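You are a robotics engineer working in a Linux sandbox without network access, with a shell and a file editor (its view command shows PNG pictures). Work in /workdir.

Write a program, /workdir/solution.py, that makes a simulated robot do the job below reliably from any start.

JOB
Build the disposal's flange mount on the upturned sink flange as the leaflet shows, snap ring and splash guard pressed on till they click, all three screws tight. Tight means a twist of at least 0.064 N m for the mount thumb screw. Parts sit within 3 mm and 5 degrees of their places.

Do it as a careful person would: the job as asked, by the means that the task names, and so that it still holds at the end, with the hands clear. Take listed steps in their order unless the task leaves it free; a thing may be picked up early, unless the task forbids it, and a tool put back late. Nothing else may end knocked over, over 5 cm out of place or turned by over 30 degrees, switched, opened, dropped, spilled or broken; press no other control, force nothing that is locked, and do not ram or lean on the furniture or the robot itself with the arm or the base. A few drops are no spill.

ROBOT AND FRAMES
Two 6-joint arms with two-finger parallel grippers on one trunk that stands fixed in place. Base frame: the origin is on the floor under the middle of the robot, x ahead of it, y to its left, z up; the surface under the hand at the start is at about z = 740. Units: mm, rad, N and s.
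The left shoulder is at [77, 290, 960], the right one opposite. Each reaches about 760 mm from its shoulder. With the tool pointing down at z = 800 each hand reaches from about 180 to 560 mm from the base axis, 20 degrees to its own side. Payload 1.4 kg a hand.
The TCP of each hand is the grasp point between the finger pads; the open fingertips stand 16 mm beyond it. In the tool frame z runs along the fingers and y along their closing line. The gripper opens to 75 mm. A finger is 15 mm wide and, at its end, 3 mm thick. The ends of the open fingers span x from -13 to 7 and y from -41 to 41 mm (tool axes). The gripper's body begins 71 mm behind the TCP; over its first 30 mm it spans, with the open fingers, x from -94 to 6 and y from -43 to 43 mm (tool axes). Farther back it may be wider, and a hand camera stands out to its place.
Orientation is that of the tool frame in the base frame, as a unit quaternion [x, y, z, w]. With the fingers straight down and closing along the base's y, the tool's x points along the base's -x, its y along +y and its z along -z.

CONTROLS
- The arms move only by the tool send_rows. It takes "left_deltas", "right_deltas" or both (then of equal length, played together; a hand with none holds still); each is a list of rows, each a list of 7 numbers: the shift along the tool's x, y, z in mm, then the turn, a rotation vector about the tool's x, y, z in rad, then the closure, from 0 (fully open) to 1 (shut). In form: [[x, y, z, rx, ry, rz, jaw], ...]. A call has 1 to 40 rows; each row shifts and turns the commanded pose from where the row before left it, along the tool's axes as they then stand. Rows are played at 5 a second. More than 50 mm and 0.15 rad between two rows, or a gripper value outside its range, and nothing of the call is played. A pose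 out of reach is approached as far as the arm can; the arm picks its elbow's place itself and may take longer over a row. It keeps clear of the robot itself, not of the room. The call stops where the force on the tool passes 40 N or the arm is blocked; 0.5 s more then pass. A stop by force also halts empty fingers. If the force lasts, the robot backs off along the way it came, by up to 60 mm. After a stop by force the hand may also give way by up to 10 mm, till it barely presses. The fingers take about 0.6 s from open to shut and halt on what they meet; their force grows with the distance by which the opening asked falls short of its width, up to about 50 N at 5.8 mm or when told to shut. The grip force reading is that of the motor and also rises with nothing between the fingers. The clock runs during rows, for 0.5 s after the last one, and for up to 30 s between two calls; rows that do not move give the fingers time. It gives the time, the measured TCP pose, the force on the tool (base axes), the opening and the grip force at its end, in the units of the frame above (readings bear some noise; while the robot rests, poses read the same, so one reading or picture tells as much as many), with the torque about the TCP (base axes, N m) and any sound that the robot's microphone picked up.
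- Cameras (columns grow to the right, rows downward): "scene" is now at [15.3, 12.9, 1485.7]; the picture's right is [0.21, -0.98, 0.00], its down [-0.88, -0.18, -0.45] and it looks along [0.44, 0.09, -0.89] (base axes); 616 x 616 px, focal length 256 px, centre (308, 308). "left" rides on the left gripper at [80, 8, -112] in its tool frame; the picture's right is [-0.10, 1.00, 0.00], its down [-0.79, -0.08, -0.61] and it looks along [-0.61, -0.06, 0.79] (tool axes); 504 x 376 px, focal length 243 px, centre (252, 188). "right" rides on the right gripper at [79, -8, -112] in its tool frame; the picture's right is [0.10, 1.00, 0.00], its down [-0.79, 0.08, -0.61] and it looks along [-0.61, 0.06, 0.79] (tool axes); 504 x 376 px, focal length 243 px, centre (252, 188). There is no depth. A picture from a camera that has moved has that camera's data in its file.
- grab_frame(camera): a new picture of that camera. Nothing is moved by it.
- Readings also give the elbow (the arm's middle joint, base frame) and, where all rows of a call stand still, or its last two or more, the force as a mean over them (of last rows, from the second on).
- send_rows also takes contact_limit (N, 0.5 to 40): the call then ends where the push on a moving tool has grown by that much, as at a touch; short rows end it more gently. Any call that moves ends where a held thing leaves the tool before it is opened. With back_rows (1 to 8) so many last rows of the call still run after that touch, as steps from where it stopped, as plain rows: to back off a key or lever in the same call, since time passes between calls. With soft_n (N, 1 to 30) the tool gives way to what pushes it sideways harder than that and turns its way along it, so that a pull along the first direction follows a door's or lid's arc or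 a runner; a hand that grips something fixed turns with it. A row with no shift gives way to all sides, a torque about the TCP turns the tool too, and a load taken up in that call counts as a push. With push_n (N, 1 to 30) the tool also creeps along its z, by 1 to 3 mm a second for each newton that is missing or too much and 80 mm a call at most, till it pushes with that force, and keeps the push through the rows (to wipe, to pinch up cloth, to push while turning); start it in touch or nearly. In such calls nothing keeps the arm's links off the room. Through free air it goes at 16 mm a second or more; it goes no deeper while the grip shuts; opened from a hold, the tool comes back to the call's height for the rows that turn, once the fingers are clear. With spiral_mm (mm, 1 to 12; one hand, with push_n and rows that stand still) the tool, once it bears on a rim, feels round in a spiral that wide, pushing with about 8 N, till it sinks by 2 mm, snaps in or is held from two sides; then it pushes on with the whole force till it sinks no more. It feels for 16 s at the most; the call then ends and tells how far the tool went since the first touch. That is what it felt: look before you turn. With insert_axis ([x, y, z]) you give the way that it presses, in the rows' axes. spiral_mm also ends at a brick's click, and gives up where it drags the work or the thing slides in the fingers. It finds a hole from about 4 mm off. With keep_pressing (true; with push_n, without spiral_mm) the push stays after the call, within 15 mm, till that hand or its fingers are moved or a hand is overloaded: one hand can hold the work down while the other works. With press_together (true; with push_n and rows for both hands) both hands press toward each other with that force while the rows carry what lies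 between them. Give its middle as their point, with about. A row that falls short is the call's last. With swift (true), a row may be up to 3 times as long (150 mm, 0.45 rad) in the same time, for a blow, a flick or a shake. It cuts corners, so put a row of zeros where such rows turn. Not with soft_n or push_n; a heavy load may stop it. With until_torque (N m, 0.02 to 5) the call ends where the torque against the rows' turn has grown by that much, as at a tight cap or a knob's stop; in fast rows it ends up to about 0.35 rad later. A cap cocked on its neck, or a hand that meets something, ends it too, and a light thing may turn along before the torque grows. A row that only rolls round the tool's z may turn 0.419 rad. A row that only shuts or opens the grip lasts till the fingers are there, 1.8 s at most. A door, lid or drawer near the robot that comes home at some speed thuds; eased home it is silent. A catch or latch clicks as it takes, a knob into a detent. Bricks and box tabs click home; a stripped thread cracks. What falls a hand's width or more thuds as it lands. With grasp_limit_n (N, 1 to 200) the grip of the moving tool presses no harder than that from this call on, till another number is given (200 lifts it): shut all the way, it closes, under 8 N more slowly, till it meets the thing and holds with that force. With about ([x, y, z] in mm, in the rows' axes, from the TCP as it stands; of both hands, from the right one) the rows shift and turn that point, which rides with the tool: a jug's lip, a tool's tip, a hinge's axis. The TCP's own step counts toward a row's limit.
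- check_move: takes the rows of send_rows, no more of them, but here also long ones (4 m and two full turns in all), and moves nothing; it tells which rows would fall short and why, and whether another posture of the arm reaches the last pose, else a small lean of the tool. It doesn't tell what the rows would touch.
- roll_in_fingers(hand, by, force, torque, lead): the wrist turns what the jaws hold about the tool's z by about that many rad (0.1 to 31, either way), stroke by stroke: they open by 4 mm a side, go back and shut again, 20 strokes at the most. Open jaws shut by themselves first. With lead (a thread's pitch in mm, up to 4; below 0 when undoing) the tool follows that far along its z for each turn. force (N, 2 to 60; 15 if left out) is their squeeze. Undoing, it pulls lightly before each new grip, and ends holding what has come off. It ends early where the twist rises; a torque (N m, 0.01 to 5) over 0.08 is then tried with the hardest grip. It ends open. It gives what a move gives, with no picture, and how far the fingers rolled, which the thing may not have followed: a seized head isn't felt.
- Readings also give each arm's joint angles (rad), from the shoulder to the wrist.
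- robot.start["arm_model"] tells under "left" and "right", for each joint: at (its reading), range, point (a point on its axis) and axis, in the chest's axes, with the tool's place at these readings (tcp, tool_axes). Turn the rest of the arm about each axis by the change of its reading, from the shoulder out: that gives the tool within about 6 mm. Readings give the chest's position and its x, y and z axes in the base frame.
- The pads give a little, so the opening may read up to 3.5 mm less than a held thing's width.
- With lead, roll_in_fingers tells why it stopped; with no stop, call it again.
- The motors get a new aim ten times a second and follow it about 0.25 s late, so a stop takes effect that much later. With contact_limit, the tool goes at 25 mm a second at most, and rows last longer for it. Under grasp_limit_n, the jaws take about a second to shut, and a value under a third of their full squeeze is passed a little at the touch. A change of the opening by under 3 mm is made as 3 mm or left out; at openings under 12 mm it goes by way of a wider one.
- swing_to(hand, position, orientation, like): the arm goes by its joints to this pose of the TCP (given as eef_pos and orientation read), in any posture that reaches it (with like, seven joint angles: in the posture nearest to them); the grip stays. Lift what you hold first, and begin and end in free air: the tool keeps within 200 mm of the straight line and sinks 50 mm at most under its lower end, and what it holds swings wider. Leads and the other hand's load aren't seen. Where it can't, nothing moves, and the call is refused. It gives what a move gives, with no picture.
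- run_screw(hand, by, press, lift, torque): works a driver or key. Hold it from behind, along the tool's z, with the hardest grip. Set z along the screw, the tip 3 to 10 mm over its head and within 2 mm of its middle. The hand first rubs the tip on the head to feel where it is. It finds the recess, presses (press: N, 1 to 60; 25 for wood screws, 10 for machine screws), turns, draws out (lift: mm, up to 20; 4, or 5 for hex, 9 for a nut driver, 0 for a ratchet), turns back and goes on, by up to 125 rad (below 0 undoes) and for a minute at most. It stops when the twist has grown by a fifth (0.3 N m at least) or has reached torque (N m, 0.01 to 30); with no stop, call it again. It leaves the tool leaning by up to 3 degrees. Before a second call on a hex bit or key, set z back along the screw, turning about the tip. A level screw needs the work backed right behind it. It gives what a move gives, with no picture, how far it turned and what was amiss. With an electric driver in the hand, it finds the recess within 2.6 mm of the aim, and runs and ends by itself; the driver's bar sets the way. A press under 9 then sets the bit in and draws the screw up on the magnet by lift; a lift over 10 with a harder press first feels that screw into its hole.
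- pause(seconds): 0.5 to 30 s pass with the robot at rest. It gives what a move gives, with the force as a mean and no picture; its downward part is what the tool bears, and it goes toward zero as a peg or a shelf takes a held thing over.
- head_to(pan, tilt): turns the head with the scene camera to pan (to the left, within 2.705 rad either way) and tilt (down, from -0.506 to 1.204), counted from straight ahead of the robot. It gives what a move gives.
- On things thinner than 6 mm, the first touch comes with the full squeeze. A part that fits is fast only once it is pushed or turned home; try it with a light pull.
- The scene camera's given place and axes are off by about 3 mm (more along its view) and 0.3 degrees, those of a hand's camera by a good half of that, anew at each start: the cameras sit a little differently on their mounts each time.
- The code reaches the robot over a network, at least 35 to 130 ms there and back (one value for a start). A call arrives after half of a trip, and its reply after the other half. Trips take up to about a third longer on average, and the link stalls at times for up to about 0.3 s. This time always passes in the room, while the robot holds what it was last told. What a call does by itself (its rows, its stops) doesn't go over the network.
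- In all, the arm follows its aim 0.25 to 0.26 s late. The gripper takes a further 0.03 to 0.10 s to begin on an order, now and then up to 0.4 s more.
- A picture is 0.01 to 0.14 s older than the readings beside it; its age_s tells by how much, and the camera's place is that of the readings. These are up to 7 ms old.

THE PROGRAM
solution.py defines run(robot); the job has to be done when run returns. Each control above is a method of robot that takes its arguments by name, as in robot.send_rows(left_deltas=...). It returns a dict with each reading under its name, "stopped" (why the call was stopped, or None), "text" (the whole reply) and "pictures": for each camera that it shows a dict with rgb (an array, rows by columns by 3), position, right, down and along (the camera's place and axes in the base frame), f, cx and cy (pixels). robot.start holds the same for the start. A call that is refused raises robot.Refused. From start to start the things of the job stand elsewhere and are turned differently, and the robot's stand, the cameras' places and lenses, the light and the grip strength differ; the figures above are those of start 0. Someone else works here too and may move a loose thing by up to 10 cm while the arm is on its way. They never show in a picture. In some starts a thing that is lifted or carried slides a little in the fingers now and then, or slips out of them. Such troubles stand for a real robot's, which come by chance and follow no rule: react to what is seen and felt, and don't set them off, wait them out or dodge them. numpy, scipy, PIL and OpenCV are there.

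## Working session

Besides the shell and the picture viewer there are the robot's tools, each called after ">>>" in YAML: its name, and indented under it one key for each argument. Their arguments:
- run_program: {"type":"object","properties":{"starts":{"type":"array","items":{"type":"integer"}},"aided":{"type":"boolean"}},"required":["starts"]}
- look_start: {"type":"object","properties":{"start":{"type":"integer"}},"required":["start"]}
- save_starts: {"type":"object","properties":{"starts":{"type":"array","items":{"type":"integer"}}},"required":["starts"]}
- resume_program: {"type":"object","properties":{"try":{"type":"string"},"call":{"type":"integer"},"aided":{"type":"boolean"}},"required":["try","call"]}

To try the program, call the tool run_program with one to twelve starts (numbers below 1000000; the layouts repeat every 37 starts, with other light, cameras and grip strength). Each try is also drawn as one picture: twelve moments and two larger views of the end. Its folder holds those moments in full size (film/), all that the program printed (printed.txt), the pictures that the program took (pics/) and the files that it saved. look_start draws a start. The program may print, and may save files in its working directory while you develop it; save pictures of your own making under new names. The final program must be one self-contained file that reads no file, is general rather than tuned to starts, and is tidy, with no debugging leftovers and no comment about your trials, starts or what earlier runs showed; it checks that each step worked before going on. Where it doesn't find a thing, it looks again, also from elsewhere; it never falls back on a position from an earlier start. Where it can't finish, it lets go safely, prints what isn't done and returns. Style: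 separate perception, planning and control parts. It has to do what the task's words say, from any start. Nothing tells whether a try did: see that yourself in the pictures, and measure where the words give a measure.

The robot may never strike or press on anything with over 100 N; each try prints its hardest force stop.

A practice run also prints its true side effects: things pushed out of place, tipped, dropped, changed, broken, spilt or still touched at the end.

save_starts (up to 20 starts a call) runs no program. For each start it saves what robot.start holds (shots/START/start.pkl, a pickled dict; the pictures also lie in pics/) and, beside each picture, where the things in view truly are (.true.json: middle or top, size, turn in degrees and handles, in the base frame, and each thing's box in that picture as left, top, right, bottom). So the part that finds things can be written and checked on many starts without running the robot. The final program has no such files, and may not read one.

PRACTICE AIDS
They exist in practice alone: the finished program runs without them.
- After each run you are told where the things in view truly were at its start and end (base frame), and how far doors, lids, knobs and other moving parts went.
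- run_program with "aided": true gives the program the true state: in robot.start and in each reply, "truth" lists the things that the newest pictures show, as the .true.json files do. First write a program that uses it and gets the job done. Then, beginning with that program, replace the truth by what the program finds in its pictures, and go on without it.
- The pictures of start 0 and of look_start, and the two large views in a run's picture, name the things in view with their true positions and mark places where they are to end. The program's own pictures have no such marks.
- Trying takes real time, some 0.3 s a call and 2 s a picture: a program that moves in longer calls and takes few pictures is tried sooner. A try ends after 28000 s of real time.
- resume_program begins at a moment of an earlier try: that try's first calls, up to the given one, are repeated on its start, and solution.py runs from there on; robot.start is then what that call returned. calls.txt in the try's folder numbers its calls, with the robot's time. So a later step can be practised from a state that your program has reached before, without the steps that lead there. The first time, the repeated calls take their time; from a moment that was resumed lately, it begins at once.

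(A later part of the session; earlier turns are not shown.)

```bash
cd /workdir && cat src/m_job.py
```

```text
# ======================================================================
# Control: looking round and moving parts
# ======================================================================

class Load:
    """A part in a hand, with its pose in the tool frame when gripped and now.

    Its home is where it can be laid down; it is bound for the neck or a lug, with a yaw.
    """

    def __init__(self, hand, part, pinch, home, lug):
        self.hand, self.part, self.pinch, self.home, self.lug, self.yaw = hand, part, pinch, home, lug, 0.0
        self.gripped, self.held, self.in_sight, self.left_at = None, None, True, None

    @property
    def frame(self):
        return self.hand.tool @ self.held

    @property
    def outline(self):
        return apply(self.held, self.part.shape.rows[::4, :3])

    @property
    def carrying_height(self):
        return TABLE + 112 + self.hand.tool[2, 3] - self.frame[2, 3]

    def tool_for(self, frame):
        return frame @ inverse(self.held)

    def is_lower(self, by):
        """Takes in that it is lower than it looked, and so farther along the camera's line of sight."""
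        ray = self.frame[:3, 3] - self.hand.calibration.camera(self.hand.tool)[:3, 3]
        self.gripped = self.held = inverse(self.hand.tool) @ shift(*ray * by / -ray[2]) @ self.frame


class Worker:
    """The two hands, of which one works at a time, and what they have seen.

    The stray is the last load, from when it leaves the fingers till it has been seen again.
    """

    SIDES = (0, 20), (70, 20), (-70, 20), (35, 30), (-35, 30), (0, 35), (100, 10), (-100, 10), (0, 0)

    def __init__(self, robot):
        self.hands = Hand(robot, "left"), Hand(robot, "right")
        self.arms = [hand.arm for hand in self.hands]
        self.bench, self.working = Bench(PARTS), self.hands[1]
        self.stray, self.setbacks = None, 0

    @property
    def load(self):
        return self.hands[0].load or self.hands[1].load

    def load_shapes(self):
        return [(self.load.part.shape, self.load.frame)] if self.load else []

    def nearest_hands(self, frame):
        return sorted(self.hands, key=lambda hand: hand.arm.distance(frame[:3, 3]))

    def make_room_for(self, hand):
        if hand is not self.working:
            self.working.park()
            self.working = hand
            hand.renew_aim()

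    def look_at(self, hand, point, yaw, lean, distance):
        """A view of a point with an empty hand, or None if the arm cannot take the pose."""
        target = hand.arm.within_reach(viewpoint(point, yaw, lean, distance))
        if target is None:
            return None
        self.make_room_for(hand)
        if hand.closure < 1:
            hand.lift_to(TABLE + 135)
            hand.grip(0)
        try:
            hand.travel(target, TABLE + 135)
        except OutOfReach:
            return None
        return hand.look()

    def find_flange(self, hand):
        """Looks for the board where it was last seen, and then all over the table in front of the robot."""
        places = [shift(x, y, TABLE) for y in (0, 150, -150) for x in (420, 540, 320)]
        if self.bench.board is not None:
            places = [self.bench.board] + [pose(self.bench.board, place[:3, 3]) for place in places]
        for place in places:
            point = place[:3, 3]
            view = self.look_at(hand, point, hand.arm.heading(point) / 2, 10 * DEG, 390)
            if view and self.bench.see_board(view, near=None if place is self.bench.board else place):
                return
        raise Trouble("the sink flange was not found")

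    def check_board(self, hand, close=False):
        """A view from where the hand is, in which the board has been found where it was."""
        before, view = self.bench.board, self.see_load() if hand.load else hand.look()
        seen = (self.bench.track_board if close else self.bench.see_board)(view, self.load_shapes())
        if not seen or norm(self.bench.board[:2, 3] - before[:2, 3]) > 20:
            raise Trouble("the sink flange is no longer where it was")
        return view

    def fit_fingers(self, hand):
        """Learns where the hand's camera sits from its picture of the open fingers."""
        for x in (0, 0, 100, 200):
            view = hand.look()
            view.blocked[:] = False
            fit = fit_shape(view, finger_shape(hand.opening), hand.tool, [2, 2, 2, 0.002, 0.002, 0.002],
                            (6, 4, 2.5, 1.5, 1, 1))
            LOG('   fingers %.2f' % fit.support, offset(inverse(hand.tool) @ fit.frame, np.eye(4)))  # dev
            if fit.support > 0.6:
                hand.calibration.mount = inverse(fit.frame) @ view.camera
                return
            hand.travel(pose(DOWN, (300 + x, hand.sign * 330, 920)))

    def calibrate(self, hand):
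        """Learns the arm's errors from views of the board; gives the signs of where its label is."""
        hand.calibration.forget()
        self.find_flange(hand)
        signs = np.zeros(4)
        for yaw, lean in ((0, 30), (55, 0), (-45, 5), (-90, 30), (-115, 5), (-20, 15), (-70, 15)):
            view = self.look_at(hand, apply(self.bench.board, (0, 0, 20)), hand.sign * yaw * DEG, lean * DEG, 300)
            fit = view and self.bench.see_board(view)
            if fit:
                hand.calibration.learn(hand.joints, hand.way, fit)
                self.bench.board = hand.calibration.board
                signs += label_signs(fit)
                LOG('   cal', yaw, lean, 'misfit %.1f' % hand.calibration.misfit, fmt(self.bench.board), label_signs(fit))  # dev
            if hand.calibration.misfit > 80:
                raise Trouble("the sink flange did not keep still")
            if len(hand.calibration.sightings) == 5:
                return signs
        raise Trouble("the sink flange was seen from too few sides")

    def survey(self, hand, parts, yaw=0.0, y=270):
        """Scans one hand's side of the table for loose parts."""
        for x, lean in ((310, 5), (450, 10), (590, 20)):
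            point = np.array([x, hand.sign * y, TABLE])
            view = self.look_at(hand, point, yaw, lean * DEG, 380)
            if view:
                self.bench.scan(view, point, parts)

    def views_round(self, point):
        """Views of a point from side after side, beginning elsewhere after each setback."""
        hand = self.nearest_hands(shift(*point))[0]
        for yaw, lean in np.roll(self.SIDES, -2 * self.setbacks, axis=0) * DEG:
            view = self.look_at(hand, point, hand.arm.heading(point) + yaw, lean, 250)
            if view:
                yield view

    def inspect(self, part, point, find, patience=2):
        """Looks at a loose part till its pose is clear; None if it is not there.

        Find gives the part's fit in a view, near a point, or None.
        """
        point, profile, hits, misses = np.array(point), np.zeros(360), 0, 0
        for view in self.views_round(point):
            fit = find(view, part, point)
            if not fit:
                misses += 1
                if misses >= patience + 2 * bool(hits):
                    break
                continue
            hits, centred = hits + 1, norm(fit.frame[:2, 3] - point[:2]) < 25
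            point[:], found = fit.frame[:3, 3], fit.frame
            profile *= centred
            if part.shape.folds:
                found = read_turn(fit, profile, self.bench.stack(), 0.25 if hits < 5 else 0.15)
            if found is not None and centred:
                return found
        return None

    def revisit(self, part, count):
        """Goes through a part's sightings till one proves true; of the likeliest few, the nearest is first."""
        bench = self.bench
        while bench.sightings[part]:
            likeliest = sorted(bench.sightings[part], key=lambda sighting: -sighting[0])[:count]
            frame = min((place for _, place in likeliest), key=lambda place: place[0, 3])
            found = self.inspect(part, frame[:3, 3], bench.find_near)
            bench.forget(part, frame)
            if found is not None:
                bench.note(part, found, 2.0)
                return found
        return None

    def locate(self, part, count=1):
        """The pose of a loose part, of which there may be several: where it was seen, where it fell, or elsewhere."""
        found = self.revisit(part, count)
        if found is None and self.stray:
            found = self.inspect(part, self.stray.left_at, self.bench.find_fallen, patience=5)
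        for (yaw, y), hand in itertools.product(((0, 270), (0.7, 130), (-0.7, 400)), self.hands):
            if found is None:
                self.survey(hand, [part], yaw * hand.sign, y)
                found = self.revisit(part, count)
        if found is None:
            raise Trouble(f"the {part.name} was not found")
        return found

    def feeder(self, part):
        """The hand on whose side a loose part lies."""
        _, frame = max(self.bench.sightings[part] or [(0, self.locate(part))], key=lambda sighting: sighting[0])
        return self.nearest_hands(frame)[0]

    def pick(self, load, frame, grasp):
        """Pinches a loose part and lifts it."""
        hand, part, pinch = load.hand, load.part, load.pinch

        def seen():
            place = self.bench.refit(hand.look(), part, frame)
            if place is None:
                raise Trouble(f"the {part.name} is no longer where it was")
            return place

        self.make_room_for(hand)
        hand.grip(pinch.opening)
        hand.travel(shift(0, 0, 60) @ frame @ grasp, TABLE + 135)
        frame = seen()
        hand.move(shift(0, 0, 25) @ frame @ grasp)
        frame = seen()
        for _ in range(3):
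            hand.settle(frame @ grasp, 1.0, run_up=22, tries=3)
            frame = seen()
            miss = apply(inverse(frame @ grasp) @ hand.tool, TIP) - TIP
            LOG('   before grip miss', miss)  # dev
            if np.all(np.abs(miss) < [1.6, 2.0, 1.6]):
                break
        load.gripped = load.held = inverse(hand.tool) @ frame
        hand.grip(0)
        LOG('   gripped', hand.opening)  # dev
        if not pinch.holds(hand.opening):
            raise Trouble(f"the {part.name} is not between the fingers")
        hand.load, self.stray = load, None
        hand.rise(25, stride=5)
        hand.rise(25)
        self.see_load()
        self.bench.forget(part, frame)

    def see_load(self):
        """Looks how the load sits in the fingers now; gives the view."""
        load = self.load
        if not load.pinch.holds(load.hand.opening):
            raise Trouble(f"the {load.part.name} slipped out of the fingers")
        view = load.hand.look()
        fit, slid = fit_held(view, load.part.shape, load.hand.tool, load.held, load.gripped, self.bench.stack())
        held = inverse(load.hand.tool) @ fit.frame
        LOG('      held', load.part.name, 'open', load.hand.opening, 'sup %.2f' % fit.support, 'slid', offset(held, load.gripped) * [1, 1, 1, 57, 57, 57], TRUE(load.part.name, True))  # dev
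        SHOW(view, 'held', [(load.part.shape, fit.frame)])  # dev
        load.in_sight = fit.support > 0.3
        if fit.support > 0.45:
            load.held, load.gripped = held, held if slid else load.gripped
        return view

    def goal(self, height, aside=(0, 0)):
        """The pose that the load is bound for, at a height."""
        return self.bench.foot(self.load.lug) @ turn(z=self.load.yaw) @ shift(*aside, height)

    def see_load_over(self):
        """The load's pose relative to its goal, from one view of both."""
        view = self.check_board(self.load.hand, close=True)
        if self.load.lug is not None:
            self.bench.see_lugs(view, self.load_shapes())
        place = inverse(self.goal(0)) @ self.load.frame
        LOG('   over', fmt(place), 'f', self.load.hand.force)  # dev
        return place

    def lower(self):
        """Centres the load over the neck or a lug, starts it on, and lets go of it as low as the fingers can go.

        Each time that it lands on the rim, the aim is put right by where it landed, and later also varied in a spiral.
        """
        load, hand, part = self.load, self.load.hand, self.load.part
        depth, correction = min(9, part.entry - part.lowest), np.zeros(2)
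        for attempt in range(12):
            radius = (attempt > 2) * (0.3 * attempt if load.lug is None else 1.0)
            aside = correction + radius * np.array([math.cos(2.4 * attempt), math.sin(2.4 * attempt)])
            for _ in range(4):
                hand.settle(load.tool_for(self.goal(part.entry + 3.5, aside)), 0.6, tries=4, point=load.held[:3, 3])
                place = self.see_load_over()
                if norm(place[:2, 3] - aside) < 1.0 and tilt_of(place) < 2 * DEG:
                    break
            hand.move(load.tool_for(self.goal(part.entry - depth, aside)), stride=3)
            place = self.see_load_over()
            sunk = part.entry - place[2, 3]
            play, slant = (max(3, sunk - 2), 3 * DEG) if load.lug is None else (6, 10 * DEG)
            if sunk > depth / 2 and norm(place[:2, 3]) < play and tilt_of(place) < slant:
                break
            correction = np.clip(correction - 0.4 * (place[:2, 3] - aside + correction), -2, 2)
            if load.lug is not None and abs(sunk) < depth / 2 and hand.force[2] > 3:
                load.is_lower(0.7 * (0.3 - sunk))
            hand.rise(12, stride=4)
        else:
            raise Trouble(f"the {part.name} would not go on")
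        LOG('   attempts', attempt + 1)  # dev
        if part.lowest < part.entry - depth:
            hand.move(load.tool_for(self.goal(part.lowest)), stride=4)
        self.release()

    def part_with(self):
        """Notes where the load has left the fingers."""
        self.stray, self.load.left_at = self.load, self.load.frame[:3, 3]
        self.stray.hand.load = None

    def release(self):
        hand = self.load.hand
        self.part_with()
        hand.grip(hand.opening + 13)
        hand.rise(20, stride=6)
        hand.rise(40)

    def put_down(self, frame):
        """Lays the load down in a pose."""
        load, hand = self.load, self.load.hand
        nearby = norm(load.frame[:2, 3] - frame[:2, 3]) < 20
        hand.travel(load.tool_for(shift(0, 0, 30) @ frame), load.carrying_height - 40 * nearby)
        self.see_load()
        hand.settle(load.tool_for(shift(0, 0, 20) @ frame), 1.0, tries=3)
        hand.move(load.tool_for(frame), stride=4)
        self.bench.note(load.part, frame, 2.0)
        self.release()

    def put_back(self):
        self.put_down(self.load.home)

    def recover(self):
        """After trouble: frees any hand that holds no part, and lifts both clear."""
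        for hand in self.hands:
            if hand.load and (not hand.load.pinch.holds(hand.opening) or "left the tool" in hand.report):
                self.part_with()
            if hand.tool[2, 3] < TABLE + 130:
                if hand.closure == 1 and hand.opening > 0.6 and not hand.load:
                    hand.grip(hand.opening + 13)
                hand.rise(25, stride=6)
                hand.lift_to(TABLE + 140)
```

```bash
cd /workdir && cat src/n_steps.py
```

```text
# ======================================================================
# The job
# ======================================================================

class Job(Worker):
    """The leaflet's steps. Each can be called again after trouble, and goes on from what is done."""

    def __init__(self, robot):
        super().__init__(robot)
        self.label, self.presses = np.zeros(4), Counter()

    def learn_arm(self, hand):
        if hand.closure < 0.1:
            self.fit_fingers(hand)
        self.label += self.calibrate(hand)
        hand.calibration.agree_with(self.hands[0].calibration)
        self.bench.board = hand.calibration.board
        self.survey(hand, PARTS)
        hand.arm.work_over(self.bench.trays)
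        LOG('   span', hand.arm.span)  # dev

    def read_label(self):
        """Turns the board's frame so that it lies as in the leaflet."""
        LOG('label', self.label)  # dev
        self.bench.board = self.bench.board @ turn(z=self.label.argmax() * math.pi / 2)
        LOG('board', fmt(self.bench.board))  # dev

    def bring_board(self):
        """Pulls the board nearer by its neck, if it lies too far away for the arms."""
        bench = self.bench
        pull = plan_drag(self.arms, bench.board, bench.trays)
        LOG('   pull', pull)  # dev
        if not pull.any() or SPLASH_GUARD in bench.mounted:
            return
        tips = 62 if SNAP in bench.mounted else 59
        holds = ((hand, plan_hold(hand.arm, bench.board, pull, tips, bench.stack()[1:]))
                 for hand in self.nearest_hands(bench.board))
        hand, hold = next((option for option in holds if option[1] is not None), (None, None))
        if hand is None:
            return
        self.make_room_for(hand)
        hand.grip(22)
        hand.travel(shift(0, 0, 35) @ bench.board @ hold)
        self.check_board(hand)
        hand.move(bench.board @ hold, stride=8)
        hand.grip(0)
        LOG('   neck', hand.opening)  # dev
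        if not 2 < hand.opening < 8:
            raise Trouble("the flange's neck is not between the fingers")
        start, way = hand.tool, pull / norm(pull)
        for step in range(1, 40):
            force = min(2.0 * step, 12.0) * (way + 0.3 * UP)
            pulled = hand.bear([shift(*way * 5 * max(0, step - 6)) @ start], [force])
            if not pulled or (hand.tool - start)[:3, 3] @ way > norm(pull) - 4:
                break
        LOG('   pulled', (hand.tool - start)[:3, 3])  # dev
        hand.move(hand.tool)
        bench.board = hand.tool @ inverse(start) @ bench.board
        hand.grip(20)
        hand.rise(45, stride=10)
        self.check_board(hand)

    def fetch(self, part, lug):
        """Picks a part up in such a way that it can be put on; for that it may first be turned where it lies."""
        bench = self.bench
        for may_turn in (True, True, False):
            frame = self.locate(part, 1 if lug is None else 3 - len(bench.screws))
            home = frame if part.lies_ready(frame) or not self.stray else self.stray.home
            goals = [(bench.foot(lug) @ level(0, 0, part.lowest, yaw), cost) for yaw, cost in part.yaws()]
            for hand in self.nearest_hands(frame):
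                transfer = Transfer(hand.arm, part, bench.around(frame), bench.stack())
                cost, pinch, grasp, turned = transfer.plan(frame, goals, home if may_turn else None)
                LOG('   plan', hand.side, cost, grasp is not None and fmt(grasp), 'turned', turned is not None and fmt(turned))  # dev
                if grasp is not None:
                    break
            else:
                bench.forget(part, frame)
                raise Trouble(f"the {part.name} lies where it cannot be taken")
            self.pick(Load(hand, part, pinch, home, lug), frame, grasp)
            if turned is None:
                return
            self.put_down(turned)

    def choose_yaw(self):
        """Chooses how the load is to be turned on the board; a part that is badly held is put back."""
        load, foot = self.load, self.bench.foot(self.load.lug)

        def cost(option):
            tool = load.tool_for(foot @ level(0, 0, load.part.lowest, option[0]))
            return option[1] + load.hand.arm.strain(tool, 14 + load.pinch.widths[1], self.bench.stack(), 0.5) \
                + load.hand.arm.strain(shift(0, 0, 40) @ tool)

        load.yaw, misturned = best = min(load.part.yaws(), key=cost)
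        LOG('   goal', best[0] / DEG, cost(best))  # dev
        if cost(best) == math.inf or load.pinch is load.part.spare or (misturned and self.setbacks < 3):
            self.put_back()
            raise Trouble(f"the {load.part.name} cannot be put on as it is held")

    def carry(self):
        """Brings the load over the neck or its lug, following the board if it has been moved."""
        load, bench = self.load, self.bench
        for back in (0, 60, 120, 0, 0):
            self.choose_yaw()
            before = self.goal(load.part.entry + 30)
            tool = load.tool_for(before)
            if back:
                tool = load.hand.arm.within_reach(tool @ shift(-0.1 * back, 0, -1.5 * back))
                if tool is None:
                    continue
            load.hand.travel(tool, load.carrying_height)
            view = self.see_load()
            if not load.in_sight:
                self.put_back()
                raise Trouble(f"the {load.part.name} has slid too far in the fingers")
            others = self.load_shapes()
            seen = bench.see_board(view, others) and (load.lug is None or bench.see_lugs(view, others))
            if seen and not back and norm(self.goal(0)[:2, 3] - before[:2, 3]) < 15:
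                return
        raise Trouble("the sink flange is not in view")

    def has_landed(self):
        """Whether the stray, if it left the fingers over the board, sits in its place."""
        bench, stray = self.bench, self.stray
        if not stray or norm(stray.left_at[:2] - bench.board[:2, 3]) > 100:
            return False
        return bench.confirm(self.views_round(apply(bench.board, (0, 0, 50))), stray.part, stray.lug, stray.yaw)

    def put_on(self, part):
        """Puts a ring over the neck, the guard into it, or a screw into a free lug of the mounting ring."""
        bench = self.bench
        if not self.load:
            if self.has_landed():
                return
            if not self.stray:
                self.bring_board()
            free = [lug for lug in LUG_ANGLES if lug not in bench.screws]
            self.fetch(part, self.offer_lug(self.feeder(part), free) if part is THUMB_SCREW else None)
        load = self.load
        self.carry()
        self.lower()
        if not bench.confirm([load.hand.look()], part, load.lug, load.yaw):
            raise Trouble(f"the {part.name} does not sit in its place")

    def press(self, hand, push):
        """Presses down with the fingertips, harder and harder, till something snaps; tells whether it did."""
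        def at(height, inward):
            return self.bench.board @ shift(0, 0, height) @ push.tool @ shift(inward * push.approach, 0, 0)

        self.make_room_for(hand)
        hand.grip(push.opening)
        hand.travel(at(40, -1))
        self.check_board(hand)
        for _ in range(3):
            hand.settle(at(19 if push.approach else 6, -1), 0.7)
            self.check_board(hand, close=True)
            if norm((hand.tool - at(0, -1))[:2, 3]) < 1.2:
                break
        if push.approach:
            hand.move(at(7, -1), at(7, 1), stride=3)
        hand.move(at(0, 1), stride=3)
        self.check_board(hand, True)  # dev
        LOG('   tips', apply(inverse(self.bench.board) @ hand.tool, (6.6, 0, 16)))  # dev
        for force in range(6, 35, 2):
            bearing = hand.bear([at(0, 1)], [-force * UP])
            LOG('      press', force, hand.force, 'lead %.0f' % norm((hand.aim - hand.reading)[:3, 3]))  # dev
            snapped = "heard:" in hand.report
            if snapped or not bearing:
                break
        if bearing:
            hand.bear([at(0, 1)] * 3, [-share * force * UP for share in (0.6, 0.3, 0)])
        hand.move(at(7, -1), at(40, -1), stride=8)
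        view = self.check_board(hand)  # dev
        self.bench.see_mounted(view, SNAP if push.approach else SPLASH_GUARD)  # dev
        return snapped

    def snap_on(self, part, plan):
        """Puts a part on and presses it home, each time at another of the spots that the plan gives."""
        bench = self.bench
        self.put_on(part)
        options = [(hand, push) for hand in self.nearest_hands(bench.board)
                   for push in plan(hand.arm, bench.board, yaw_of(bench.mounted[part]))[:3]]
        self.presses[part] += 1
        if not options or not self.press(*options[(self.presses[part] - 1) % len(options)]):
            raise Trouble(f"the {part.name} did not click")
        bench.mounted[part] = shift(0, 0, -2) @ bench.mounted[part]

    def head_of(self, lug):
        """The point on a screw's axis at which the fingertips stand when they grip its head."""
        return apply(self.bench.place_of(THUMB_SCREW, lug), (0, 0, BY_HEAD.tips))

    def see_screw(self, hand, lug, close=True):
        """Notes where a screw stands and how deep it is in its lug."""
        bench, view = self.bench, self.check_board(hand, close)
        bench.see_lugs(view)
        fit = bench.see_mounted(view, THUMB_SCREW, lug)
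        if fit.support > 0.5:
            bench.screws[lug] = np.clip((inverse(bench.board) @ fit.frame)[2, 3], SEATED_SCREW, THUMB_SCREW.seat)

    def stroke(self, hand, lug, angles, ring_yaw):
        """Grips a screw's head and turns it clockwise through these angles, or till it stalls; gives how far.

        The mounting ring turns freely, so the stroke also draws it toward the yaw that it should keep.
        """
        bench, pinch = self.bench, BY_HEAD
        axis = apply(inverse(hand.tool), self.head_of(lug)) * [1, 0, 1]
        hand.grip(0, force=22)
        if not pinch.holds(hand.opening):
            raise Trouble("a thumb screw's head is not between the fingers")
        start, head = hand.tool, apply(hand.tool, axis)
        misturn = np.clip(wrap(bench.ring_yaw - ring_yaw), -6 * DEG, 6 * DEG)
        drift = apply(twist(UP, bench.board[:3, 3], -misturn), head) - head
        drift[2] = -min(angles[-1] / (2 * math.pi), bench.screws[lug] - SEATED_SCREW)
        path = [shift(*drift * angle / angles[-1]) @ twist(UP, head, -angle) @ start for angle in angles]
        opening = hand.opening  # dev
        hand.follow([hand.joints_for(tool) for tool in path], until_torque=0.1)
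        stalled, turned = "torque grew" in hand.report, wrap(yaw_of(start @ inverse(hand.tool)) - 2) + 2
        LOG('   stroke h %.1f' % bench.screws[lug], 'axis', axis, 'open', opening, hand.opening, 'turned %.0f' % (turned / DEG), stalled, 'drift', drift, 'end', apply(hand.tool, axis) - head, 'f', hand.force)  # dev
        before, after = (math.atan2(*apply(inverse(bench.board), point)[1::-1])
                         for point in (self.head_of(lug), apply(hand.tool, axis)))
        bench.ring_yaw += wrap(after - before)
        bench.screws[lug] = max(SEATED_SCREW, bench.screws[lug] - turned / (2 * math.pi))
        hand.grip(pinch.opening)
        return turned, stalled

    def tighten(self, lug):
        """Turns a screw stroke by stroke till it stalls twice running."""
        bench = self.bench
        hand = self.nearest_hands(bench.foot(lug))[0]
        self.offer_lug(hand, [lug])
        lean, yaws = plan_stroke(hand.arm, self.head_of(lug), bench.stack(lug))
        LOG('   strokes', hand.side, lean, len(yaws))  # dev
        if len(yaws) < 6:
            raise Trouble("a thumb screw cannot be reached")

        def at(yaw):
            return over_head(self.head_of(lug), yaw, lean)

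        self.make_room_for(hand)
        hand.grip(BY_HEAD.opening)
        hand.travel(shift(0, 0, 30) @ at(yaws[0]), TABLE + 135)
        self.see_screw(hand, lug, close=False)
        hand.settle(at(yaws[0]), 0.8, run_up=18, tries=3)
        fix, stalls, ring_yaw = np.zeros(3), 0, bench.ring_yaw
        for _ in range(round(700 / len(yaws))):
            self.see_screw(hand, lug)
            miss = apply(inverse(at(yaws[0])) @ hand.tool, TIP) - TIP
            LOG('   before stroke miss', miss, 'fix', fix)  # dev
            if np.any(np.abs(miss) > [2.2, 3.5, 2.2]):
                hand.settle(at(yaws[0]), 1.0, run_up=18, tries=3)
            turned, stalled = self.stroke(hand, lug, yaws[0] - np.array(yaws[1:]), ring_yaw)
            stalls = stalls + 1 if stalled and (not stalls or turned < 0.9) else 0
            if stalls == 2:
                hand.rise(30, stride=10)
                self.see_screw(hand, lug)
                if bench.screws[lug] > SEATED_SCREW + 3.5:
                    raise Trouble("a thumb screw is stuck before its seat")
                bench.screws[lug] = SEATED_SCREW
                return
            back = [yaw for yaw in yaws[::2] if yaws[0] - yaw < turned - 0.05][::-1] or yaws[:1]
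            hand.follow([hand.joints_for(shift(*fix) @ at(yaw)) for yaw in back], swift=True)
            fix -= 0.7 * (hand.tool - at(yaws[0]))[:3, 3] * (len(back) > 5)
        raise Trouble("a thumb screw does not get tight")

    def push_ring(self, hand, grasp, goal):
        """Sets the open jaws round a screw's head and leads it on till the mounting ring has this yaw."""
        bench = self.bench

        def at(yaw):
            return bench.board @ turn(z=yaw) @ grasp

        self.make_room_for(hand)
        hand.grip(CAGE)
        hand.travel(shift(0, 0, 30) @ at(bench.ring_yaw), TABLE + 135)
        bench.see_lugs(self.check_board(hand))
        hand.settle(at(bench.ring_yaw), 1.0, run_up=18, tries=3)
        way, play = np.sign(wrap(goal - bench.ring_yaw)), (CAGE / 2 - 9.7) / LUG_RING
        lead = play + 3 * DEG
        for _ in range(6):
            here = yaw_of(inverse(bench.board) @ hand.tool @ inverse(grasp))
            angle = wrap(goal + way * lead - here)
            hand.move(*map(at, np.linspace(here, here + angle, 2 + int(abs(angle) / 0.1))[1:]), stride=4)
            fingers = apply(inverse(bench.board) @ hand.tool, TIP)[:2] @ [1, 1j] / (apply(grasp, TIP)[:2] @ [1, 1j])
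            bench.ring_yaw = np.angle(fingers) - way * play
            bench.see_lugs(self.check_board(hand, close=True))
            short = way * wrap(goal - bench.ring_yaw)
            LOG('   pushed: short %.1f lead %.1f fingers %.1f' % (short / DEG, lead / DEG, np.angle(fingers) / DEG), hand.force)  # dev
            if short < 1.2 * DEG:
                break
            lead += min(0.8 * short, 8 * DEG)
        hand.move(at(bench.ring_yaw), stride=4)
        hand.rise(30, stride=10)
        bench.see_lugs(self.check_board(hand))

    def turn_ring(self, angle, tolerance):
        """Turns the mounting ring, which stays free on the neck, by its screws."""
        bench, goal = self.bench, self.bench.ring_yaw + angle
        for _ in range(7):
            angle = wrap(goal - bench.ring_yaw)
            LOG('   ring to go %.1f' % (angle / DEG))  # dev
            if abs(angle) < tolerance:
                return
            plan = plan_push(self.arms, bench.board @ turn(z=bench.ring_yaw), bench.screws, angle)
            if plan is None:
                break
            arm, grasp, angle = plan
            self.push_ring(self.hands[self.arms.index(arm)], grasp, bench.ring_yaw + angle)
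        raise Trouble("the mounting ring does not turn")

    def offer_lug(self, hand, lugs):
        """Chooses one of these lugs, and turns it toward the hand if it is too far away."""
        bench = self.bench
        lug, angle = plan_lug(hand.arm, bench.board @ turn(z=bench.ring_yaw), lugs, bool(bench.screws))
        LOG('   lug', lug / DEG, 'turn', angle / DEG)  # dev
        self.turn_ring(angle, 9 * DEG)
        return lug

    def align_lugs(self):
        """Turns the mounting ring to how the leaflet shows it."""
        self.turn_ring(-wrap(self.bench.ring_yaw, 120 * DEG), 2.2 * DEG)

    def steps(self):
        steps = [("look round with the left hand", lambda: self.learn_arm(self.hands[0])),
                 ("look round with the right hand", lambda: self.learn_arm(self.hands[1])),
                 ("find the front of the board", self.read_label)]
        steps += [(f"put on the {part.name}", lambda part=part: self.put_on(part)) for part in PARTS[:3]]
        steps += [("press on the snap ring", lambda: self.snap_on(SNAP, plan_ring_pushes))]
        for rank in (1, 2, 3):
            steps += [(f"put in screw {rank}", lambda: self.put_on(THUMB_SCREW)),
                      (f"tighten screw {rank}", lambda: self.tighten(list(self.bench.screws)[-1]))]
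        return steps + [("set the mounting ring straight", self.align_lugs),
                        ("press on the splash guard", lambda: self.snap_on(SPLASH_GUARD, plan_guard_pushes))]

    def regroup(self):
        """After a setback: frees the hands, and looks for the board again or, every other time, puts the load back."""
        self.recover()
        if self.load and self.setbacks % 2 == 0:
            self.put_back()
        if not self.load and self.bench.board is not None:
            self.find_flange(self.nearest_hands(self.bench.board)[0])

    def attempt(self, step, tries=8):
        self.setbacks, self.stray = 0, None
        while True:
            try:
                if self.setbacks:
                    self.regroup()
                return step()
            except Trouble:
                LOG('TROUBLE', sys.exc_info()[1], traceback.extract_tb(sys.exc_info()[2])[-2].name)  # dev
                self.setbacks += 1
                if self.setbacks == tries:
                    raise

    def finish(self):
        """Lets go of any load and takes both hands away."""
        for action in (self.recover, lambda: self.load and self.put_back(), *(hand.park for hand in self.hands)):
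            try:
                action()
            except Trouble as trouble:
                print("While clearing away:", trouble)


def run(robot):
    robot = Spy(robot)  # dev
    if RESUME: job = RESTORE(robot, RESUME)  # dev
    else:  # dev
        job = Job(robot)  # dev
    # final: job = Job(robot)
    steps = job.steps()
    for index, (name, step) in enumerate(steps):
        if index < getattr(job, 'index', 0) or index >= STOP: continue  # dev
        job.index = index; CHECKPOINT(job, name)  # dev
        try:
            job.attempt(step)
        except Trouble as trouble:
            print(f"Stopped: {trouble}. Not done:", "; ".join(name for name, _ in steps[index:]))
            break
    job.finish()
    LOG('END t=%.0f' % robot.clock)  # dev
```

```bash
cd /workdir && timeout 550 python3 dev/t24.py "
G=dict(rt=9.85,zt=50.0,rf=9.85,zf=41.4,rp=9.75,rc=5.1,zc=17.6,sl=7.2,slb=-2.3,slt=16)
trial()
trial(**G)
trial(**G,look=BRIGHT,kd=4)
trial(**G,look=BRIGHT,kd=4,sway=0.005)
trial(**G,look=BRIGHT,kd=4,sway=0.005,pitch=0.02)
trial(**G,look=BRIGHT,kd=4,sway=0.005,pitch=0.01)
trial(**G,look=BRIGHT,kd=4,ztip=0.6)
trial(**G,look=BRIGHT,kd=4,ztip=-0.6)
trial(**G,look=BRIGHT,kd=4,rtip=2.3)
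trial(**G,look=BRIGHT,kd=4,rtip=3.0)
"
```

```text
120
{} 
    refit [1.28 0.48 0.86] [0.34 1.04] | held [ 1.39  0.07  0.3  -0.78  0.78  0.06] [0.68 0.52 1.   1.01 0.08 0.89]
{'rt': 9.85, 'zt': 50.0, 'rf': 9.85, 'zf': 41.4, 'rp': 9.75, 'rc': 5.1, 'zc': 17.6, 'sl': 7.2, 'slb': -2.3, 'slt': 16} 
    refit [-0.01  0.12  0.87] [0.32 0.84] | held [ 1.13  0.08 -0.01 -0.01  0.76 -0.14] [0.75 0.51 0.96 1.21 0.07 1.06]
{'rt': 9.85, 'zt': 50.0, 'rf': 9.85, 'zf': 41.4, 'rp': 9.75, 'rc': 5.1, 'zc': 17.6, 'sl': 7.2, 'slb': -2.3, 'slt': 16, 'look': (1, 0, 0), 'kd': 4} 
    refit [0.   0.14 0.88] [0.32 0.85] | held [ 1.05  0.09  0.01 -0.21  0.74 -0.37] [0.72 0.51 0.94 0.93 0.07 0.93]
{'rt': 9.85, 'zt': 50.0, 'rf': 9.85, 'zf': 41.4, 'rp': 9.75, 'rc': 5.1, 'zc': 17.6, 'sl': 7.2, 'slb': -2.3, 'slt': 16, 'look': (1, 0, 0), 'kd': 4, 'sway': 0.005} 
    refit [-0.    0.12  0.87] [0.09 0.87] | held [ 1.02  0.08 -0.01 -0.19  0.74 -0.36] [0.68 0.51 0.91 0.92 0.07 0.92]
{'rt': 9.85, 'zt': 50.0, 'rf': 9.85, 'zf': 41.4, 'rp': 9.75, 'rc': 5.1, 'zc': 17.6, 'sl': 7.2, 'slb': -2.3, 'slt': 16, 'look': (1, 0, 0), 'kd': 4, 'sway': 0.005, 'pitch': 0.02} 
    refit [-0.    0.12  0.87] [0.09 0.87] | held [ 1.05  0.08 -0.01 -0.13  0.73 -0.26] [0.69 0.51 0.86 0.88 0.07 0.54]
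{'rt': 9.85, 'zt': 50.0, 'rf': 9.85, 'zf': 41.4, 'rp': 9.75, 'rc': 5.1, 'zc': 17.6, 'sl': 7.2, 'slb': -2.3, 'slt': 16, 'look': (1, 0, 0), 'kd': 4, 'sway': 0.005, 'pitch': 0.01} 
    refit [-0.    0.12  0.87] [0.09 0.87] | held [ 1.09  0.08  0.   -0.03  0.73 -0.13] [0.71 0.52 0.87 0.79 0.08 0.21]
{'rt': 9.85, 'zt': 50.0, 'rf': 9.85, 'zf': 41.4, 'rp': 9.75, 'rc': 5.1, 'zc': 17.6, 'sl': 7.2, 'slb': -2.3, 'slt': 16, 'look': (1, 0, 0), 'kd': 4, 'ztip': 0.6} 
    refit [0.   0.14 0.88] [0.32 0.85] | held [ 1.14  0.09  0.02 -0.01  0.75 -0.15] [0.73 0.51 0.96 0.91 0.07 0.92]
{'rt': 9.85, 'zt': 50.0, 'rf': 9.85, 'zf': 41.4, 'rp': 9.75, 'rc': 5.1, 'zc': 17.6, 'sl': 7.2, 'slb': -2.3, 'slt': 16, 'look': (1, 0, 0), 'kd': 4, 'ztip': -0.6} 
    refit [0.   0.14 0.88] [0.32 0.85] | held [ 0.99  0.08 -0.01 -0.33  0.73 -0.5 ] [0.72 0.51 0.91 0.99 0.07 0.97]
{'rt': 9.85, 'zt': 50.0, 'rf': 9.85, 'zf': 41.4, 'rp': 9.75, 'rc': 5.1, 'zc': 17.6, 'sl': 7.2, 'slb': -2.3, 'slt': 16, 'look': (1, 0, 0), 'kd': 4, 'rtip': 2.3} 
    refit [0.   0.14 0.88] [0.32 0.85] | held [1.28 0.1  0.02 0.32 0.76 0.2 ] [0.77 0.52 0.93 1.01 0.08 1.04]
{'rt': 9.85, 'zt': 50.0, 'rf': 9.85, 'zf': 41.4, 'rp': 9.75, 'rc': 5.1, 'zc': 17.6, 'sl': 7.2, 'slb': -2.3, 'slt': 16, 'look': (1, 0, 0), 'kd': 4, 'rtip': 3.0} 
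    refit [0.   0.14 0.88] [0.32 0.85] | held [ 1.01  0.09 -0.01 -0.29  0.72 -0.47] [0.73 0.51 0.92 1.   0.07 0.99]
```

```bash
cd /workdir && cat src/c_view.py src/d_find.py
```

```text
# ======================================================================
# Perception: pictures and edge fits
# ======================================================================

# The left hand's outline in its own picture, with the jaws open and shut.
HAND_OPEN = np.array([(188, 160), (165, 190), (95, 252), (82, 274), (130, 345), (150, 376), (370, 376),
                      (410, 335), (446, 276), (412, 230), (340, 175), (317, 149), (313, 165), (328, 262),
                      (258, 268), (258, 300), (194, 300), (194, 175)], float)
HAND_SHUT = np.array([(250, 155), (238, 182), (188, 245), (148, 278), (130, 345), (150, 376), (385, 376),
                      (398, 335), (385, 290), (312, 238), (264, 182), (253, 155), (250, 170), (252, 262),
                      (252, 268), (252, 300), (252, 300), (252, 170)], float)


class View:
    """A hand camera's picture with the camera's pose."""

    def __init__(self, picture, camera, side, opening):
        self.camera, self.focal = camera, picture["f"]
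        self.middle = np.array([picture["cx"], picture["cy"]], float)
        image = cv2.GaussianBlur(picture["rgb"].astype(np.float32), (0, 0), 0.6)
        red, green, blue = cv2.split(image)
        total = red + green + blue + 30
        self.channels = np.dstack([np.sqrt(total / 765), (red - blue) / total,
                                   (1.5 * green - 0.75 * (red + blue)) / total])
        self.size = np.array(image.shape[1::-1])
        outline = HAND_SHUT + (HAND_OPEN - HAND_SHUT) * opening / 75
        if side == "right":
            outline = outline * [-1, 1] + [self.size[0], 0]
        hand = cv2.fillPoly(np.zeros(image.shape[:2], np.uint8), [outline.round().astype(np.int32)], 1)
        self.blocked = cv2.dilate(hand, cv2.getStructuringElement(cv2.MORPH_ELLIPSE, (11, 11))) > 0
        self.blocked[:3] = self.blocked[-3:] = self.blocked[:, :3] = self.blocked[:, -3:] = True
        if self.eye[2] > CHEST_TOP:
            self.blocked |= self.ground(self.grid(1), CHEST_TOP)[..., 0] < CHEST_FRONT - 4

    @property
    def eye(self):
        return self.camera[:3, 3]

    def grid(self, step):
        return np.stack(np.meshgrid(np.arange(0, self.size[0], step), np.arange(0, self.size[1], step)), -1) + 0.5

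    def project(self, points):
        local = (points - self.eye) @ self.camera[:3, :3]
        depth = np.where(local[..., 2:] > 10, local[..., 2:], 1e-3)
        return local[..., :2] / depth * self.focal + self.middle

    def ground(self, pixels, height):
        """Where the rays through these pixels meet a level; far away where they do not."""
        rays = np.concatenate([(pixels - self.middle) / self.focal, np.ones_like(pixels[..., :1])], -1)
        rays = rays @ self.camera[:3, :3].T
        return self.eye + rays * (height - self.eye[2]) / np.minimum(rays[..., 2:], -1e-3)

    def shows(self, pixels):
        index = np.clip(pixels, 0, self.size - 1).astype(int)
        return ~self.blocked[index[..., 1], index[..., 0]]

    def sample(self, pixels):
        return cv2.remap(self.channels, np.clip(pixels - 0.5, -9, 999).astype(np.float32), None,
                         cv2.INTER_CUBIC, borderMode=cv2.BORDER_REPLICATE)

    def sees(self, points, others=()):
        """Which points are hidden neither by the hand nor by the others, given as shapes with their poses."""
        seen = self.shows(self.project(points))
        for other, place in others:
            back = inverse(place)
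            seen &= ~other.hides(apply(back, points), apply(back, self.eye), slack=-1.0)
        return seen

    def expect(self, shape, frame, others=(), clip=True):
        """The edge points in view: their rows, pixels and outward directions."""
        rows = shape.edges(apply(inverse(frame), self.eye))
        if clip:
            rows = rows[self.sees(apply(frame, rows[:, :3]), others)]
        points = apply(frame, rows[:, :3])
        pixels = self.project(points)
        along = self.project(points + 0.1 * rows[:, 3:6] @ frame[:3, :3].T) - pixels
        outside = self.project(points + 0.1 * rows[:, 6:9] @ frame[:3, :3].T) - pixels
        out = along[:, ::-1] * [1, -1] / (np.linalg.norm(along, axis=1, keepdims=True) + 1e-12)
        return rows, pixels, out * np.where((out * outside).sum(1, keepdims=True) < 0, -1, 1)

    def find_edges(self, looks, pixels, out, spread):
        """For each point, the distance to the likeliest edge across it, and a weight."""
        if not len(pixels):
            return np.zeros(0), np.zeros(0)
        reach = math.ceil(2.5 * spread) + 1.5
        steps = np.arange(-reach, reach + 0.1, 0.5)
        grid = pixels[:, None] + steps[None, :, None] * out[:, None]
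        beside = (out[:, ::-1] * [1, -1])[:, None]
        profile = sum(self.sample(grid + k * beside) for k in (-1, 0, 1)) / 3
        change = profile[:, :-2] - profile[:, 2:]
        edge = np.where(looks.any(1)[:, None], (change * looks[:, None]).sum(2), np.linalg.norm(change, axis=2))
        before, here, after, steps = edge[:, :-2], edge[:, 1:-1], edge[:, 2:], steps[2:-2]
        peak = (here >= before) & (here > after) & (here > 0.01)
        merit = np.where(peak, np.sqrt(np.abs(here)) * np.exp(-0.5 * (steps / spread) ** 2), 0)
        best = (np.arange(len(pixels)), merit.argmax(1))
        bend = np.minimum(before[best] - 2 * here[best] + after[best], -1e-9)
        distance = steps[best[1]] + np.clip(0.25 * (before[best] - after[best]) / bend, -0.5, 0.5)
        return distance, np.where(merit[best] > 0, np.minimum(1, here[best] / 0.035), 0)

    def sensitivity(self, points, out, origin):
        """How the points move across their edges as their thing is nudged."""
        local = (points - self.eye) @ self.camera[:3, :3]
        gain = np.c_[out, -(out * local[:, :2]).sum(1) / local[:, 2]] * self.focal / local[:, 2:]
        gain = gain @ self.camera[:3, :3].T
        return np.c_[gain, np.cross(points - origin, gain)]


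class Fit:
    """A fitted pose, its information matrix, and how well the picture bears it out.

    Support is the share of its visible edge points that agree, and keyed the same of its key edges.
    Share tells how much of it is in view; merit weighs the support by that.
    """

    def __init__(self, view, shape, frame, information, agrees, keys):
        self.view, self.shape, self.frame, self.information = view, shape, frame, information
        self.support = agrees.mean() if len(agrees) else 0.0
        self.keyed = agrees[keys].sum() / max(12, keys.sum())
        self.share = len(agrees) / max(1, len(shape.edges(apply(inverse(frame), view.eye))))
        self.merit = self.support * min(1.0, 1.3 * self.share) ** 0.5

    @property
    def elevation(self):
        """The angle by which the camera stands over the thing's plane."""
        eye = apply(inverse(self.frame), self.view.eye)
        return math.asin(eye[2] / norm(eye))

    def colour(self, others=()):
        """The face's middling brightness, warmth and greenness."""
        points = apply(self.frame, self.shape.skin[0])
        points = points[self.view.sees(points, others)]
        return np.median(self.view.sample(self.view.project(points)[None])[0], 0) if len(points) else np.full(3, -9.0)

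    def has_colour(self, others=()):
        colour, (_, low, high) = self.colour(others), self.shape.skin
        return bool(np.all((low <= colour) & (colour <= high)))


def fit_shape(view, shape, frame, leeway, spreads=(4, 2.5, 1.5, 1, 1), others=(), prior=None, pivot=None, keys=True):
    """Fits a shape to the picture's edges.

    Leeway is the spread of the three shifts and three turns away from the prior pose, along and about
    the axes of the pivot. Without keys, the marks that depend on the thing's turn are left out.
    """
    prior = frame if prior is None else prior
    pivot = shift(*prior[:3, 3]) if pivot is None else pivot
    axes, lever = pivot[:3, :3].T, pivot[:3, 3] - prior[:3, 3]
    motion = np.block([[axes, axes @ np.cross(np.eye(3), lever).T], [0 * axes, axes]])
    stiffness = motion.T @ np.diag(1 / np.array(leeway, float) ** 2) @ motion
    for spread in spreads:
        rows, pixels, out = view.expect(shape, frame, others)
        used = (rows[:, 13] == 0) | keys
        rows, pixels, out = rows[used], pixels[used], out[used]
        distance, strength = view.find_edges(rows[:, 9:12], pixels, out, spread)
        target = pixels + distance[:, None] * out
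        scale = max(0.35, 0.35 * spread)
        for _ in range(3):
            points = apply(frame, rows[:, :3])
            miss = ((target - view.project(points)) * out).sum(1)
            weight = strength / (1 + (miss / scale) ** 2) / (2 * scale) ** 2
            slope = view.sensitivity(points, out, frame[:3, 3])
            information = slope.T @ (slope * weight[:, None])
            pull = slope.T @ (weight * miss) + stiffness @ offset(prior, frame)
            frame = nudged(frame, np.linalg.solve(information + stiffness, pull))
    return Fit(view, shape, frame, information, (strength > 0.3) * np.exp(-0.5 * (miss / 0.7) ** 2), rows[:, 13] > 0)


# ======================================================================
# Perception: finding things
# ======================================================================

def likely_places(view, shape, frame, reach, count, keys=False):
    """The best few places within reach of a pose, at its height and attitude, by the edges around them."""
    coarse = float(np.clip(1.7 * view.focal / norm(view.eye - frame[:3, 3]), 1.0, 3.0))
    smooth = cv2.GaussianBlur(view.channels, (0, 0), 0.8 * coarse)
    slopes = np.stack(np.gradient(smooth, axis=(1, 0)), -1) * coarse
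    places, tile = view.ground(view.grid(round(2 * coarse)), frame[2, 3]), 24
    wanted = np.linalg.norm(places - frame[:3, 3], axis=-1) < reach
    scores = np.zeros(wanted.shape, np.float32)
    for top, left in itertools.product(range(0, scores.shape[0], tile), range(0, scores.shape[1], tile)):
        area = np.s_[top:top + tile, left:left + tile]
        spots = places[area][wanted[area]]
        if not len(spots):
            continue
        rows, _, out = view.expect(shape, pose(frame, spots.mean(0)), clip=False)
        used = np.flatnonzero((rows[:, 13] == 0) | keys)
        used = used[np.linspace(0, len(used) - 1, min(len(used), 56)).astype(int)]
        looks, out = rows[used, 9:12], out[used]
        at = view.project(spots[:, None] + rows[used, :3] @ frame[:3, :3].T)
        seen, index = view.shows(at), np.clip(at, 0, view.size - 1).astype(int)
        slope = slopes[index[..., 1], index[..., 0]]
        across = -np.einsum("gncd,nd->gnc", slope, out)
        along = np.linalg.norm(np.einsum("gncd,nd->gnc", slope, out[:, ::-1] * [1, -1]), axis=2)
        edge = np.where(looks.any(1), (across * looks).sum(2), np.linalg.norm(across, axis=2))
        votes = np.clip((edge - along) / 0.012, 0, 1) * seen
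        scores[area][wanted[area]] = votes.sum(1) / np.maximum(seen.sum(1), 0.75 * len(used))
    peaks = np.flatnonzero((scores == cv2.dilate(scores, np.ones((5, 5)))) & (scores > 0.15))
    peaks = peaks[np.argsort(-scores.flat[peaks])[:count]]
    return [(scores.flat[peak], pose(frame, places.reshape(-1, 3)[peak])) for peak in peaks]


def search(view, shape, frames, reach, leeway, others=(), count=5, keys=False):
    """Fits of a shape within reach of any of these poses, the best first."""
    places = sorted((place for frame in frames for place in likely_places(view, shape, frame, reach, count, keys)),
                    key=lambda place: -place[0])
    fits = [fit_shape(view, shape, frame, leeway, (4, 3, 2, 1.5, 1, 1), others, keys=keys)
            for _, frame in places[:count]]
    return sorted((fit for fit in fits if fit.has_colour(others)), key=lambda fit: -fit.merit)


def tumbled(point):
    """Poses in which a ring may come to lie over a point: on the table, the board or the neck, or between them."""
    slopes = [(0, 0)] + [(tilt * math.cos(way), tilt * math.sin(way))
                         for tilt in (0.18, 0.38, 0.6) for way in np.arange(0, 360, 45) * DEG]
    return [shift(*point[:2], TABLE + height) @ turn(*slope) for height in range(6, 78, 14) for slope in slopes]


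def polish(fit, leeway, others):
    """The best fit nearby, begun nearer and farther along the line of sight and at other slopes."""
    for _ in range(3):
        ray = fit.frame[:3, 3] - fit.view.eye
        starts = [nudged(fit.frame, np.r_[ray * farther, roll, pitch, 0])
                  for farther, roll, pitch in itertools.product((-0.04, 0, 0.04), *[(-0.1, 0, 0.1)] * 2)]
        best = max((fit_shape(fit.view, fit.shape, start, leeway, others=others) for start in starts),
                   key=lambda fit: fit.merit)
        if best.merit < fit.merit + 0.02:
            break
        fit = best
    return fit


def find_board(view, near, others=()):
    """The board's fit, turned as nearly like the given pose as its square allows, or None."""
    def fit_from(frame):
        return fit_shape(view, BOARD, laid(frame, TABLE), [30, 30, 15, 0.06, 0.06, 0.15],
                         (8, 6, 4, 3, 2, 1.5, 1, 1), others)

    best = fit_shape(view, BOARD, near, [6, 6, 4, 0.02, 0.02, 0.03], others=others, prior=laid(near, TABLE))
    if best.merit < 0.65:
        best = max(best, fit_from(near), key=lambda fit: fit.merit)
    if best.merit < 0.58:
        places = [place for yaw in np.arange(-40, 50, 10) * DEG
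                  for place in likely_places(view, BOARD, level(*near[:2, 3], TABLE, yaw_of(near) + yaw), 280, 2, True)]
        places = sorted(places, key=lambda place: -place[0])[:4]
        best = max([best] + [fit_from(frame) for _, frame in places], key=lambda fit: fit.merit)
    return best if best.merit > 0.5 and best.support > 0.58 else None


def label_signs(fit):
    """For each side of the board, from -y round to -x, how much it looks like the labelled one; 0 if unseen."""
    signs, along = np.zeros(4), np.r_[np.arange(-60, 60, 2), np.arange(-96, -87), np.arange(88, 97)]
    face = np.array([(x, -100, z) for x in along for z in range(10, 22, 2)], float)
    for side in range(4):
        frame = fit.frame @ turn(z=side * math.pi / 2)
        towards, points = apply(inverse(frame), fit.view.eye) - (0, -100, 15), apply(frame, face)
        warmth, seen = fit.view.sample(fit.view.project(points)[None])[0, :, 1], fit.view.sees(points)
        middle, ends = warmth[seen & (np.abs(face[:, 0]) < 70)], warmth[seen & (np.abs(face[:, 0]) > 70)]
        if -towards[1] > 0.2 * norm(towards) and len(middle) > 100 and len(ends) > 30:
            signs[side] = np.median(ends) - np.median(middle) - 0.045
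    return signs


def tray_points(view):
    """Places on the table that the green trays cover."""
    green = cv2.erode((view.channels[..., 2] > 0.07).astype(np.uint8), np.ones((5, 5))) > 0
    rows, columns = np.nonzero((green & ~view.blocked)[::3, ::3])
    points = view.ground(3.0 * np.c_[columns, rows], TABLE + 4)
    return points[np.linalg.norm(points - view.eye, axis=1) < 600, :2]


def fit_held(view, shape, tool, held, gripped, others=()):
    """Fits a thing between the fingertips, and tells whether it has slid there since it was gripped.

    What the picture leaves open, such as the distance of a screw, is taken from how it was gripped.
    Only a clearly better fit is believed against that.
    """
    pivot = pose(tool, apply(tool @ held, (0, 0, HEAD_FOOT + 4))) if shape is SCREW else tool @ shift(2, 0, 11)
    swivel = 0.001 if shape is SCREW else 0.03 if shape.tabs else 0.15
    firm = [0.3, 1.5, 1, 0.03, 0.04, swivel] if shape is SCREW else [0.8, 0.8, 0.8, 0.03, 0.03, swivel]
    loose = firm if shape is SCREW else [4, 2, 4, 0.06, 0.1, swivel]

    def fit_from(frame, leeway, prior=None, spreads=(4, 2.5, 1.5, 1, 1)):
        return fit_shape(view, shape, frame, leeway, spreads, others, prior, pivot)

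    def moved(x, z, roll, pitch):
        return pivot @ shift(x, 0, z) @ turn(roll, pitch) @ inverse(pivot) @ tool @ held

    free, slid = fit_from(tool @ held, loose), False
    if free.support < 0.72:
        if shape is SCREW:
            moves = itertools.product((0, -1.5, 1.5), range(0, 13, 3), [0], (0, -0.1, 0.1, -0.2, 0.2))
        else:
            moves = [*itertools.product((0, -5, 5), (0, 7), (0, -0.08, 0.08), (0, -0.12, 0.12)),
                     *((0, 5, *droop) for tilt in (-0.3, -0.19, 0.19, 0.3) for droop in ((tilt, 0), (0, tilt)))]
        free = max([free] + [fit_from(moved(*move), loose) for move in moves], key=lambda fit: fit.merit)
    if shape is SCREW or free.support < 0.6:
        best = fit_from(tool @ held, firm, tool @ gripped)
    else:
        best = fit_from(free.frame, firm, tool @ gripped, (2, 1.5, 1, 1))
    if free.support > max(0.74, best.support + 0.16):
        LOG('      slid: free fit taken %.2f %.2f' % (best.support, free.support))  # dev
        best, slid = free, True
    turned = read_turn(best, np.zeros(360), others) if shape is GUARD else None
    if turned is not None:
        best.frame = turned
    return best, slid


def swept(section, azimuth=0.0):
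    """Points given by radius and height, at each degree round the z axis."""
    angle = azimuth + np.arange(360) * DEG
    return np.stack([np.outer(section[:, 0], np.cos(angle)), np.outer(section[:, 0], np.sin(angle)),
                     np.outer(section[:, 1], np.ones(360))], -1).reshape(-1, 3)


def mark_profile(fit, others=()):
    """For each degree by which the ring may be turned from its pose, the evidence for or against its mark there.

    A mark looks like the ring and stands out from both its flanks; it counts by how many pixels it would fill.
    """
    view, shape, frame = fit.view, fit.shape, fit.frame
    section, azimuth, half, look = shape.mark
    local, half = swept(section, azimuth), round(half / DEG)
    eye, points = apply(inverse(frame), view.eye), apply(frame, local)
    behind = eye + (local - eye) * (eye[2] + 1) / (eye[2] - local[:, 2:])
    free = (view.sees(points, others) & ~shape.hides(behind, eye, slack=-0.4, count=1)).reshape(-1, 360)
    pixels = view.project(points).reshape(-1, 360, 2)
    value = view.sample(pixels) @ look

    def window(first, last):
        total, count = (sum(np.roll(rows, -k, 1) for k in range(first, last + 1)) for rows in (value * free, free))
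        return np.where(count > (last - first + 1) / 3, total / np.maximum(count, 1), np.nan)

    inside = window(1 - half, half - 1)
    flanks = np.fmax(window(-2 * half - 2, -half - 2), window(half + 2, 2 * half + 2))
    unlike = np.maximum(0, fit.colour(others) @ look - inside)
    votes = np.tanh((inside - flanks) / 0.12) * np.exp(-0.5 * (unlike / 0.06) ** 2) - 0.4 / shape.folds
    counted, cells = ~np.isnan(votes), np.where(free, pixels.astype(int) @ [1, 1000], -1)
    area = np.array([len(np.unique(cells[counted[:, k]].take(range(k + 1 - half, k + half), 1, mode="wrap")))
                     for k in range(360)])
    profile = np.nansum(votes, 0) / np.maximum(counted.sum(0), 1) * np.minimum(1, area / 80)
    return np.tile(profile.reshape(shape.folds, -1).sum(0), shape.folds)


def slit_profile(fit, others=()):
    """For each degree by which the guard may be turned from its pose, how well its eight slits show there."""
    view, frame = fit.view, fit.frame
    local = swept(np.array([(radius, 3.0) for radius in range(12, 30)]))
    points = apply(frame, local)
    free = view.sees(points, others) & ~GUARD.hides(local, apply(inverse(frame), view.eye), slack=-1.5, count=2)
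    free = free.reshape(-1, 360)
    free &= np.roll(free, 5, 1) & np.roll(free, -5, 1)
    colour = view.sample(view.project(points).reshape(-1, 360, 2))
    line = ((colour - (np.roll(colour, 5, 1) + np.roll(colour, -5, 1)) / 2) * free[..., None]).mean(0)
    return 3 * np.tile(np.linalg.norm(line, axis=1).reshape(8, -1).sum(0), 8)


def read_turn(fit, profile, others=(), least=0.25):
    """Adds a view's evidence to a profile; gives the turned pose once the profile has one clear peak, else None."""
    shape = fit.shape
    profile += slit_profile(fit, others) if shape is GUARD else mark_profile(fit, others)
    peak, period = profile.argmax(), 360 / shape.folds
    rival = profile[np.abs(wrap(np.arange(360) - peak, period)) > min(20, period / 4)].max()
    LOG('      profile', peak, 'peak %.2f rival %.2f' % (profile[peak], rival))  # dev
    if profile[peak] < least or profile[peak] < 1.6 * rival:
        return None
    frame = fit.frame @ turn(z=wrap(peak, period) * DEG)
    if shape in (GASKET, MOUNTING_RING):
        frame = fit_shape(fit.view, shape, frame, [2, 2, 2, 0.02, 0.02, 0.06], (2.5, 1.5, 1, 1), others).frame
    return frame
```

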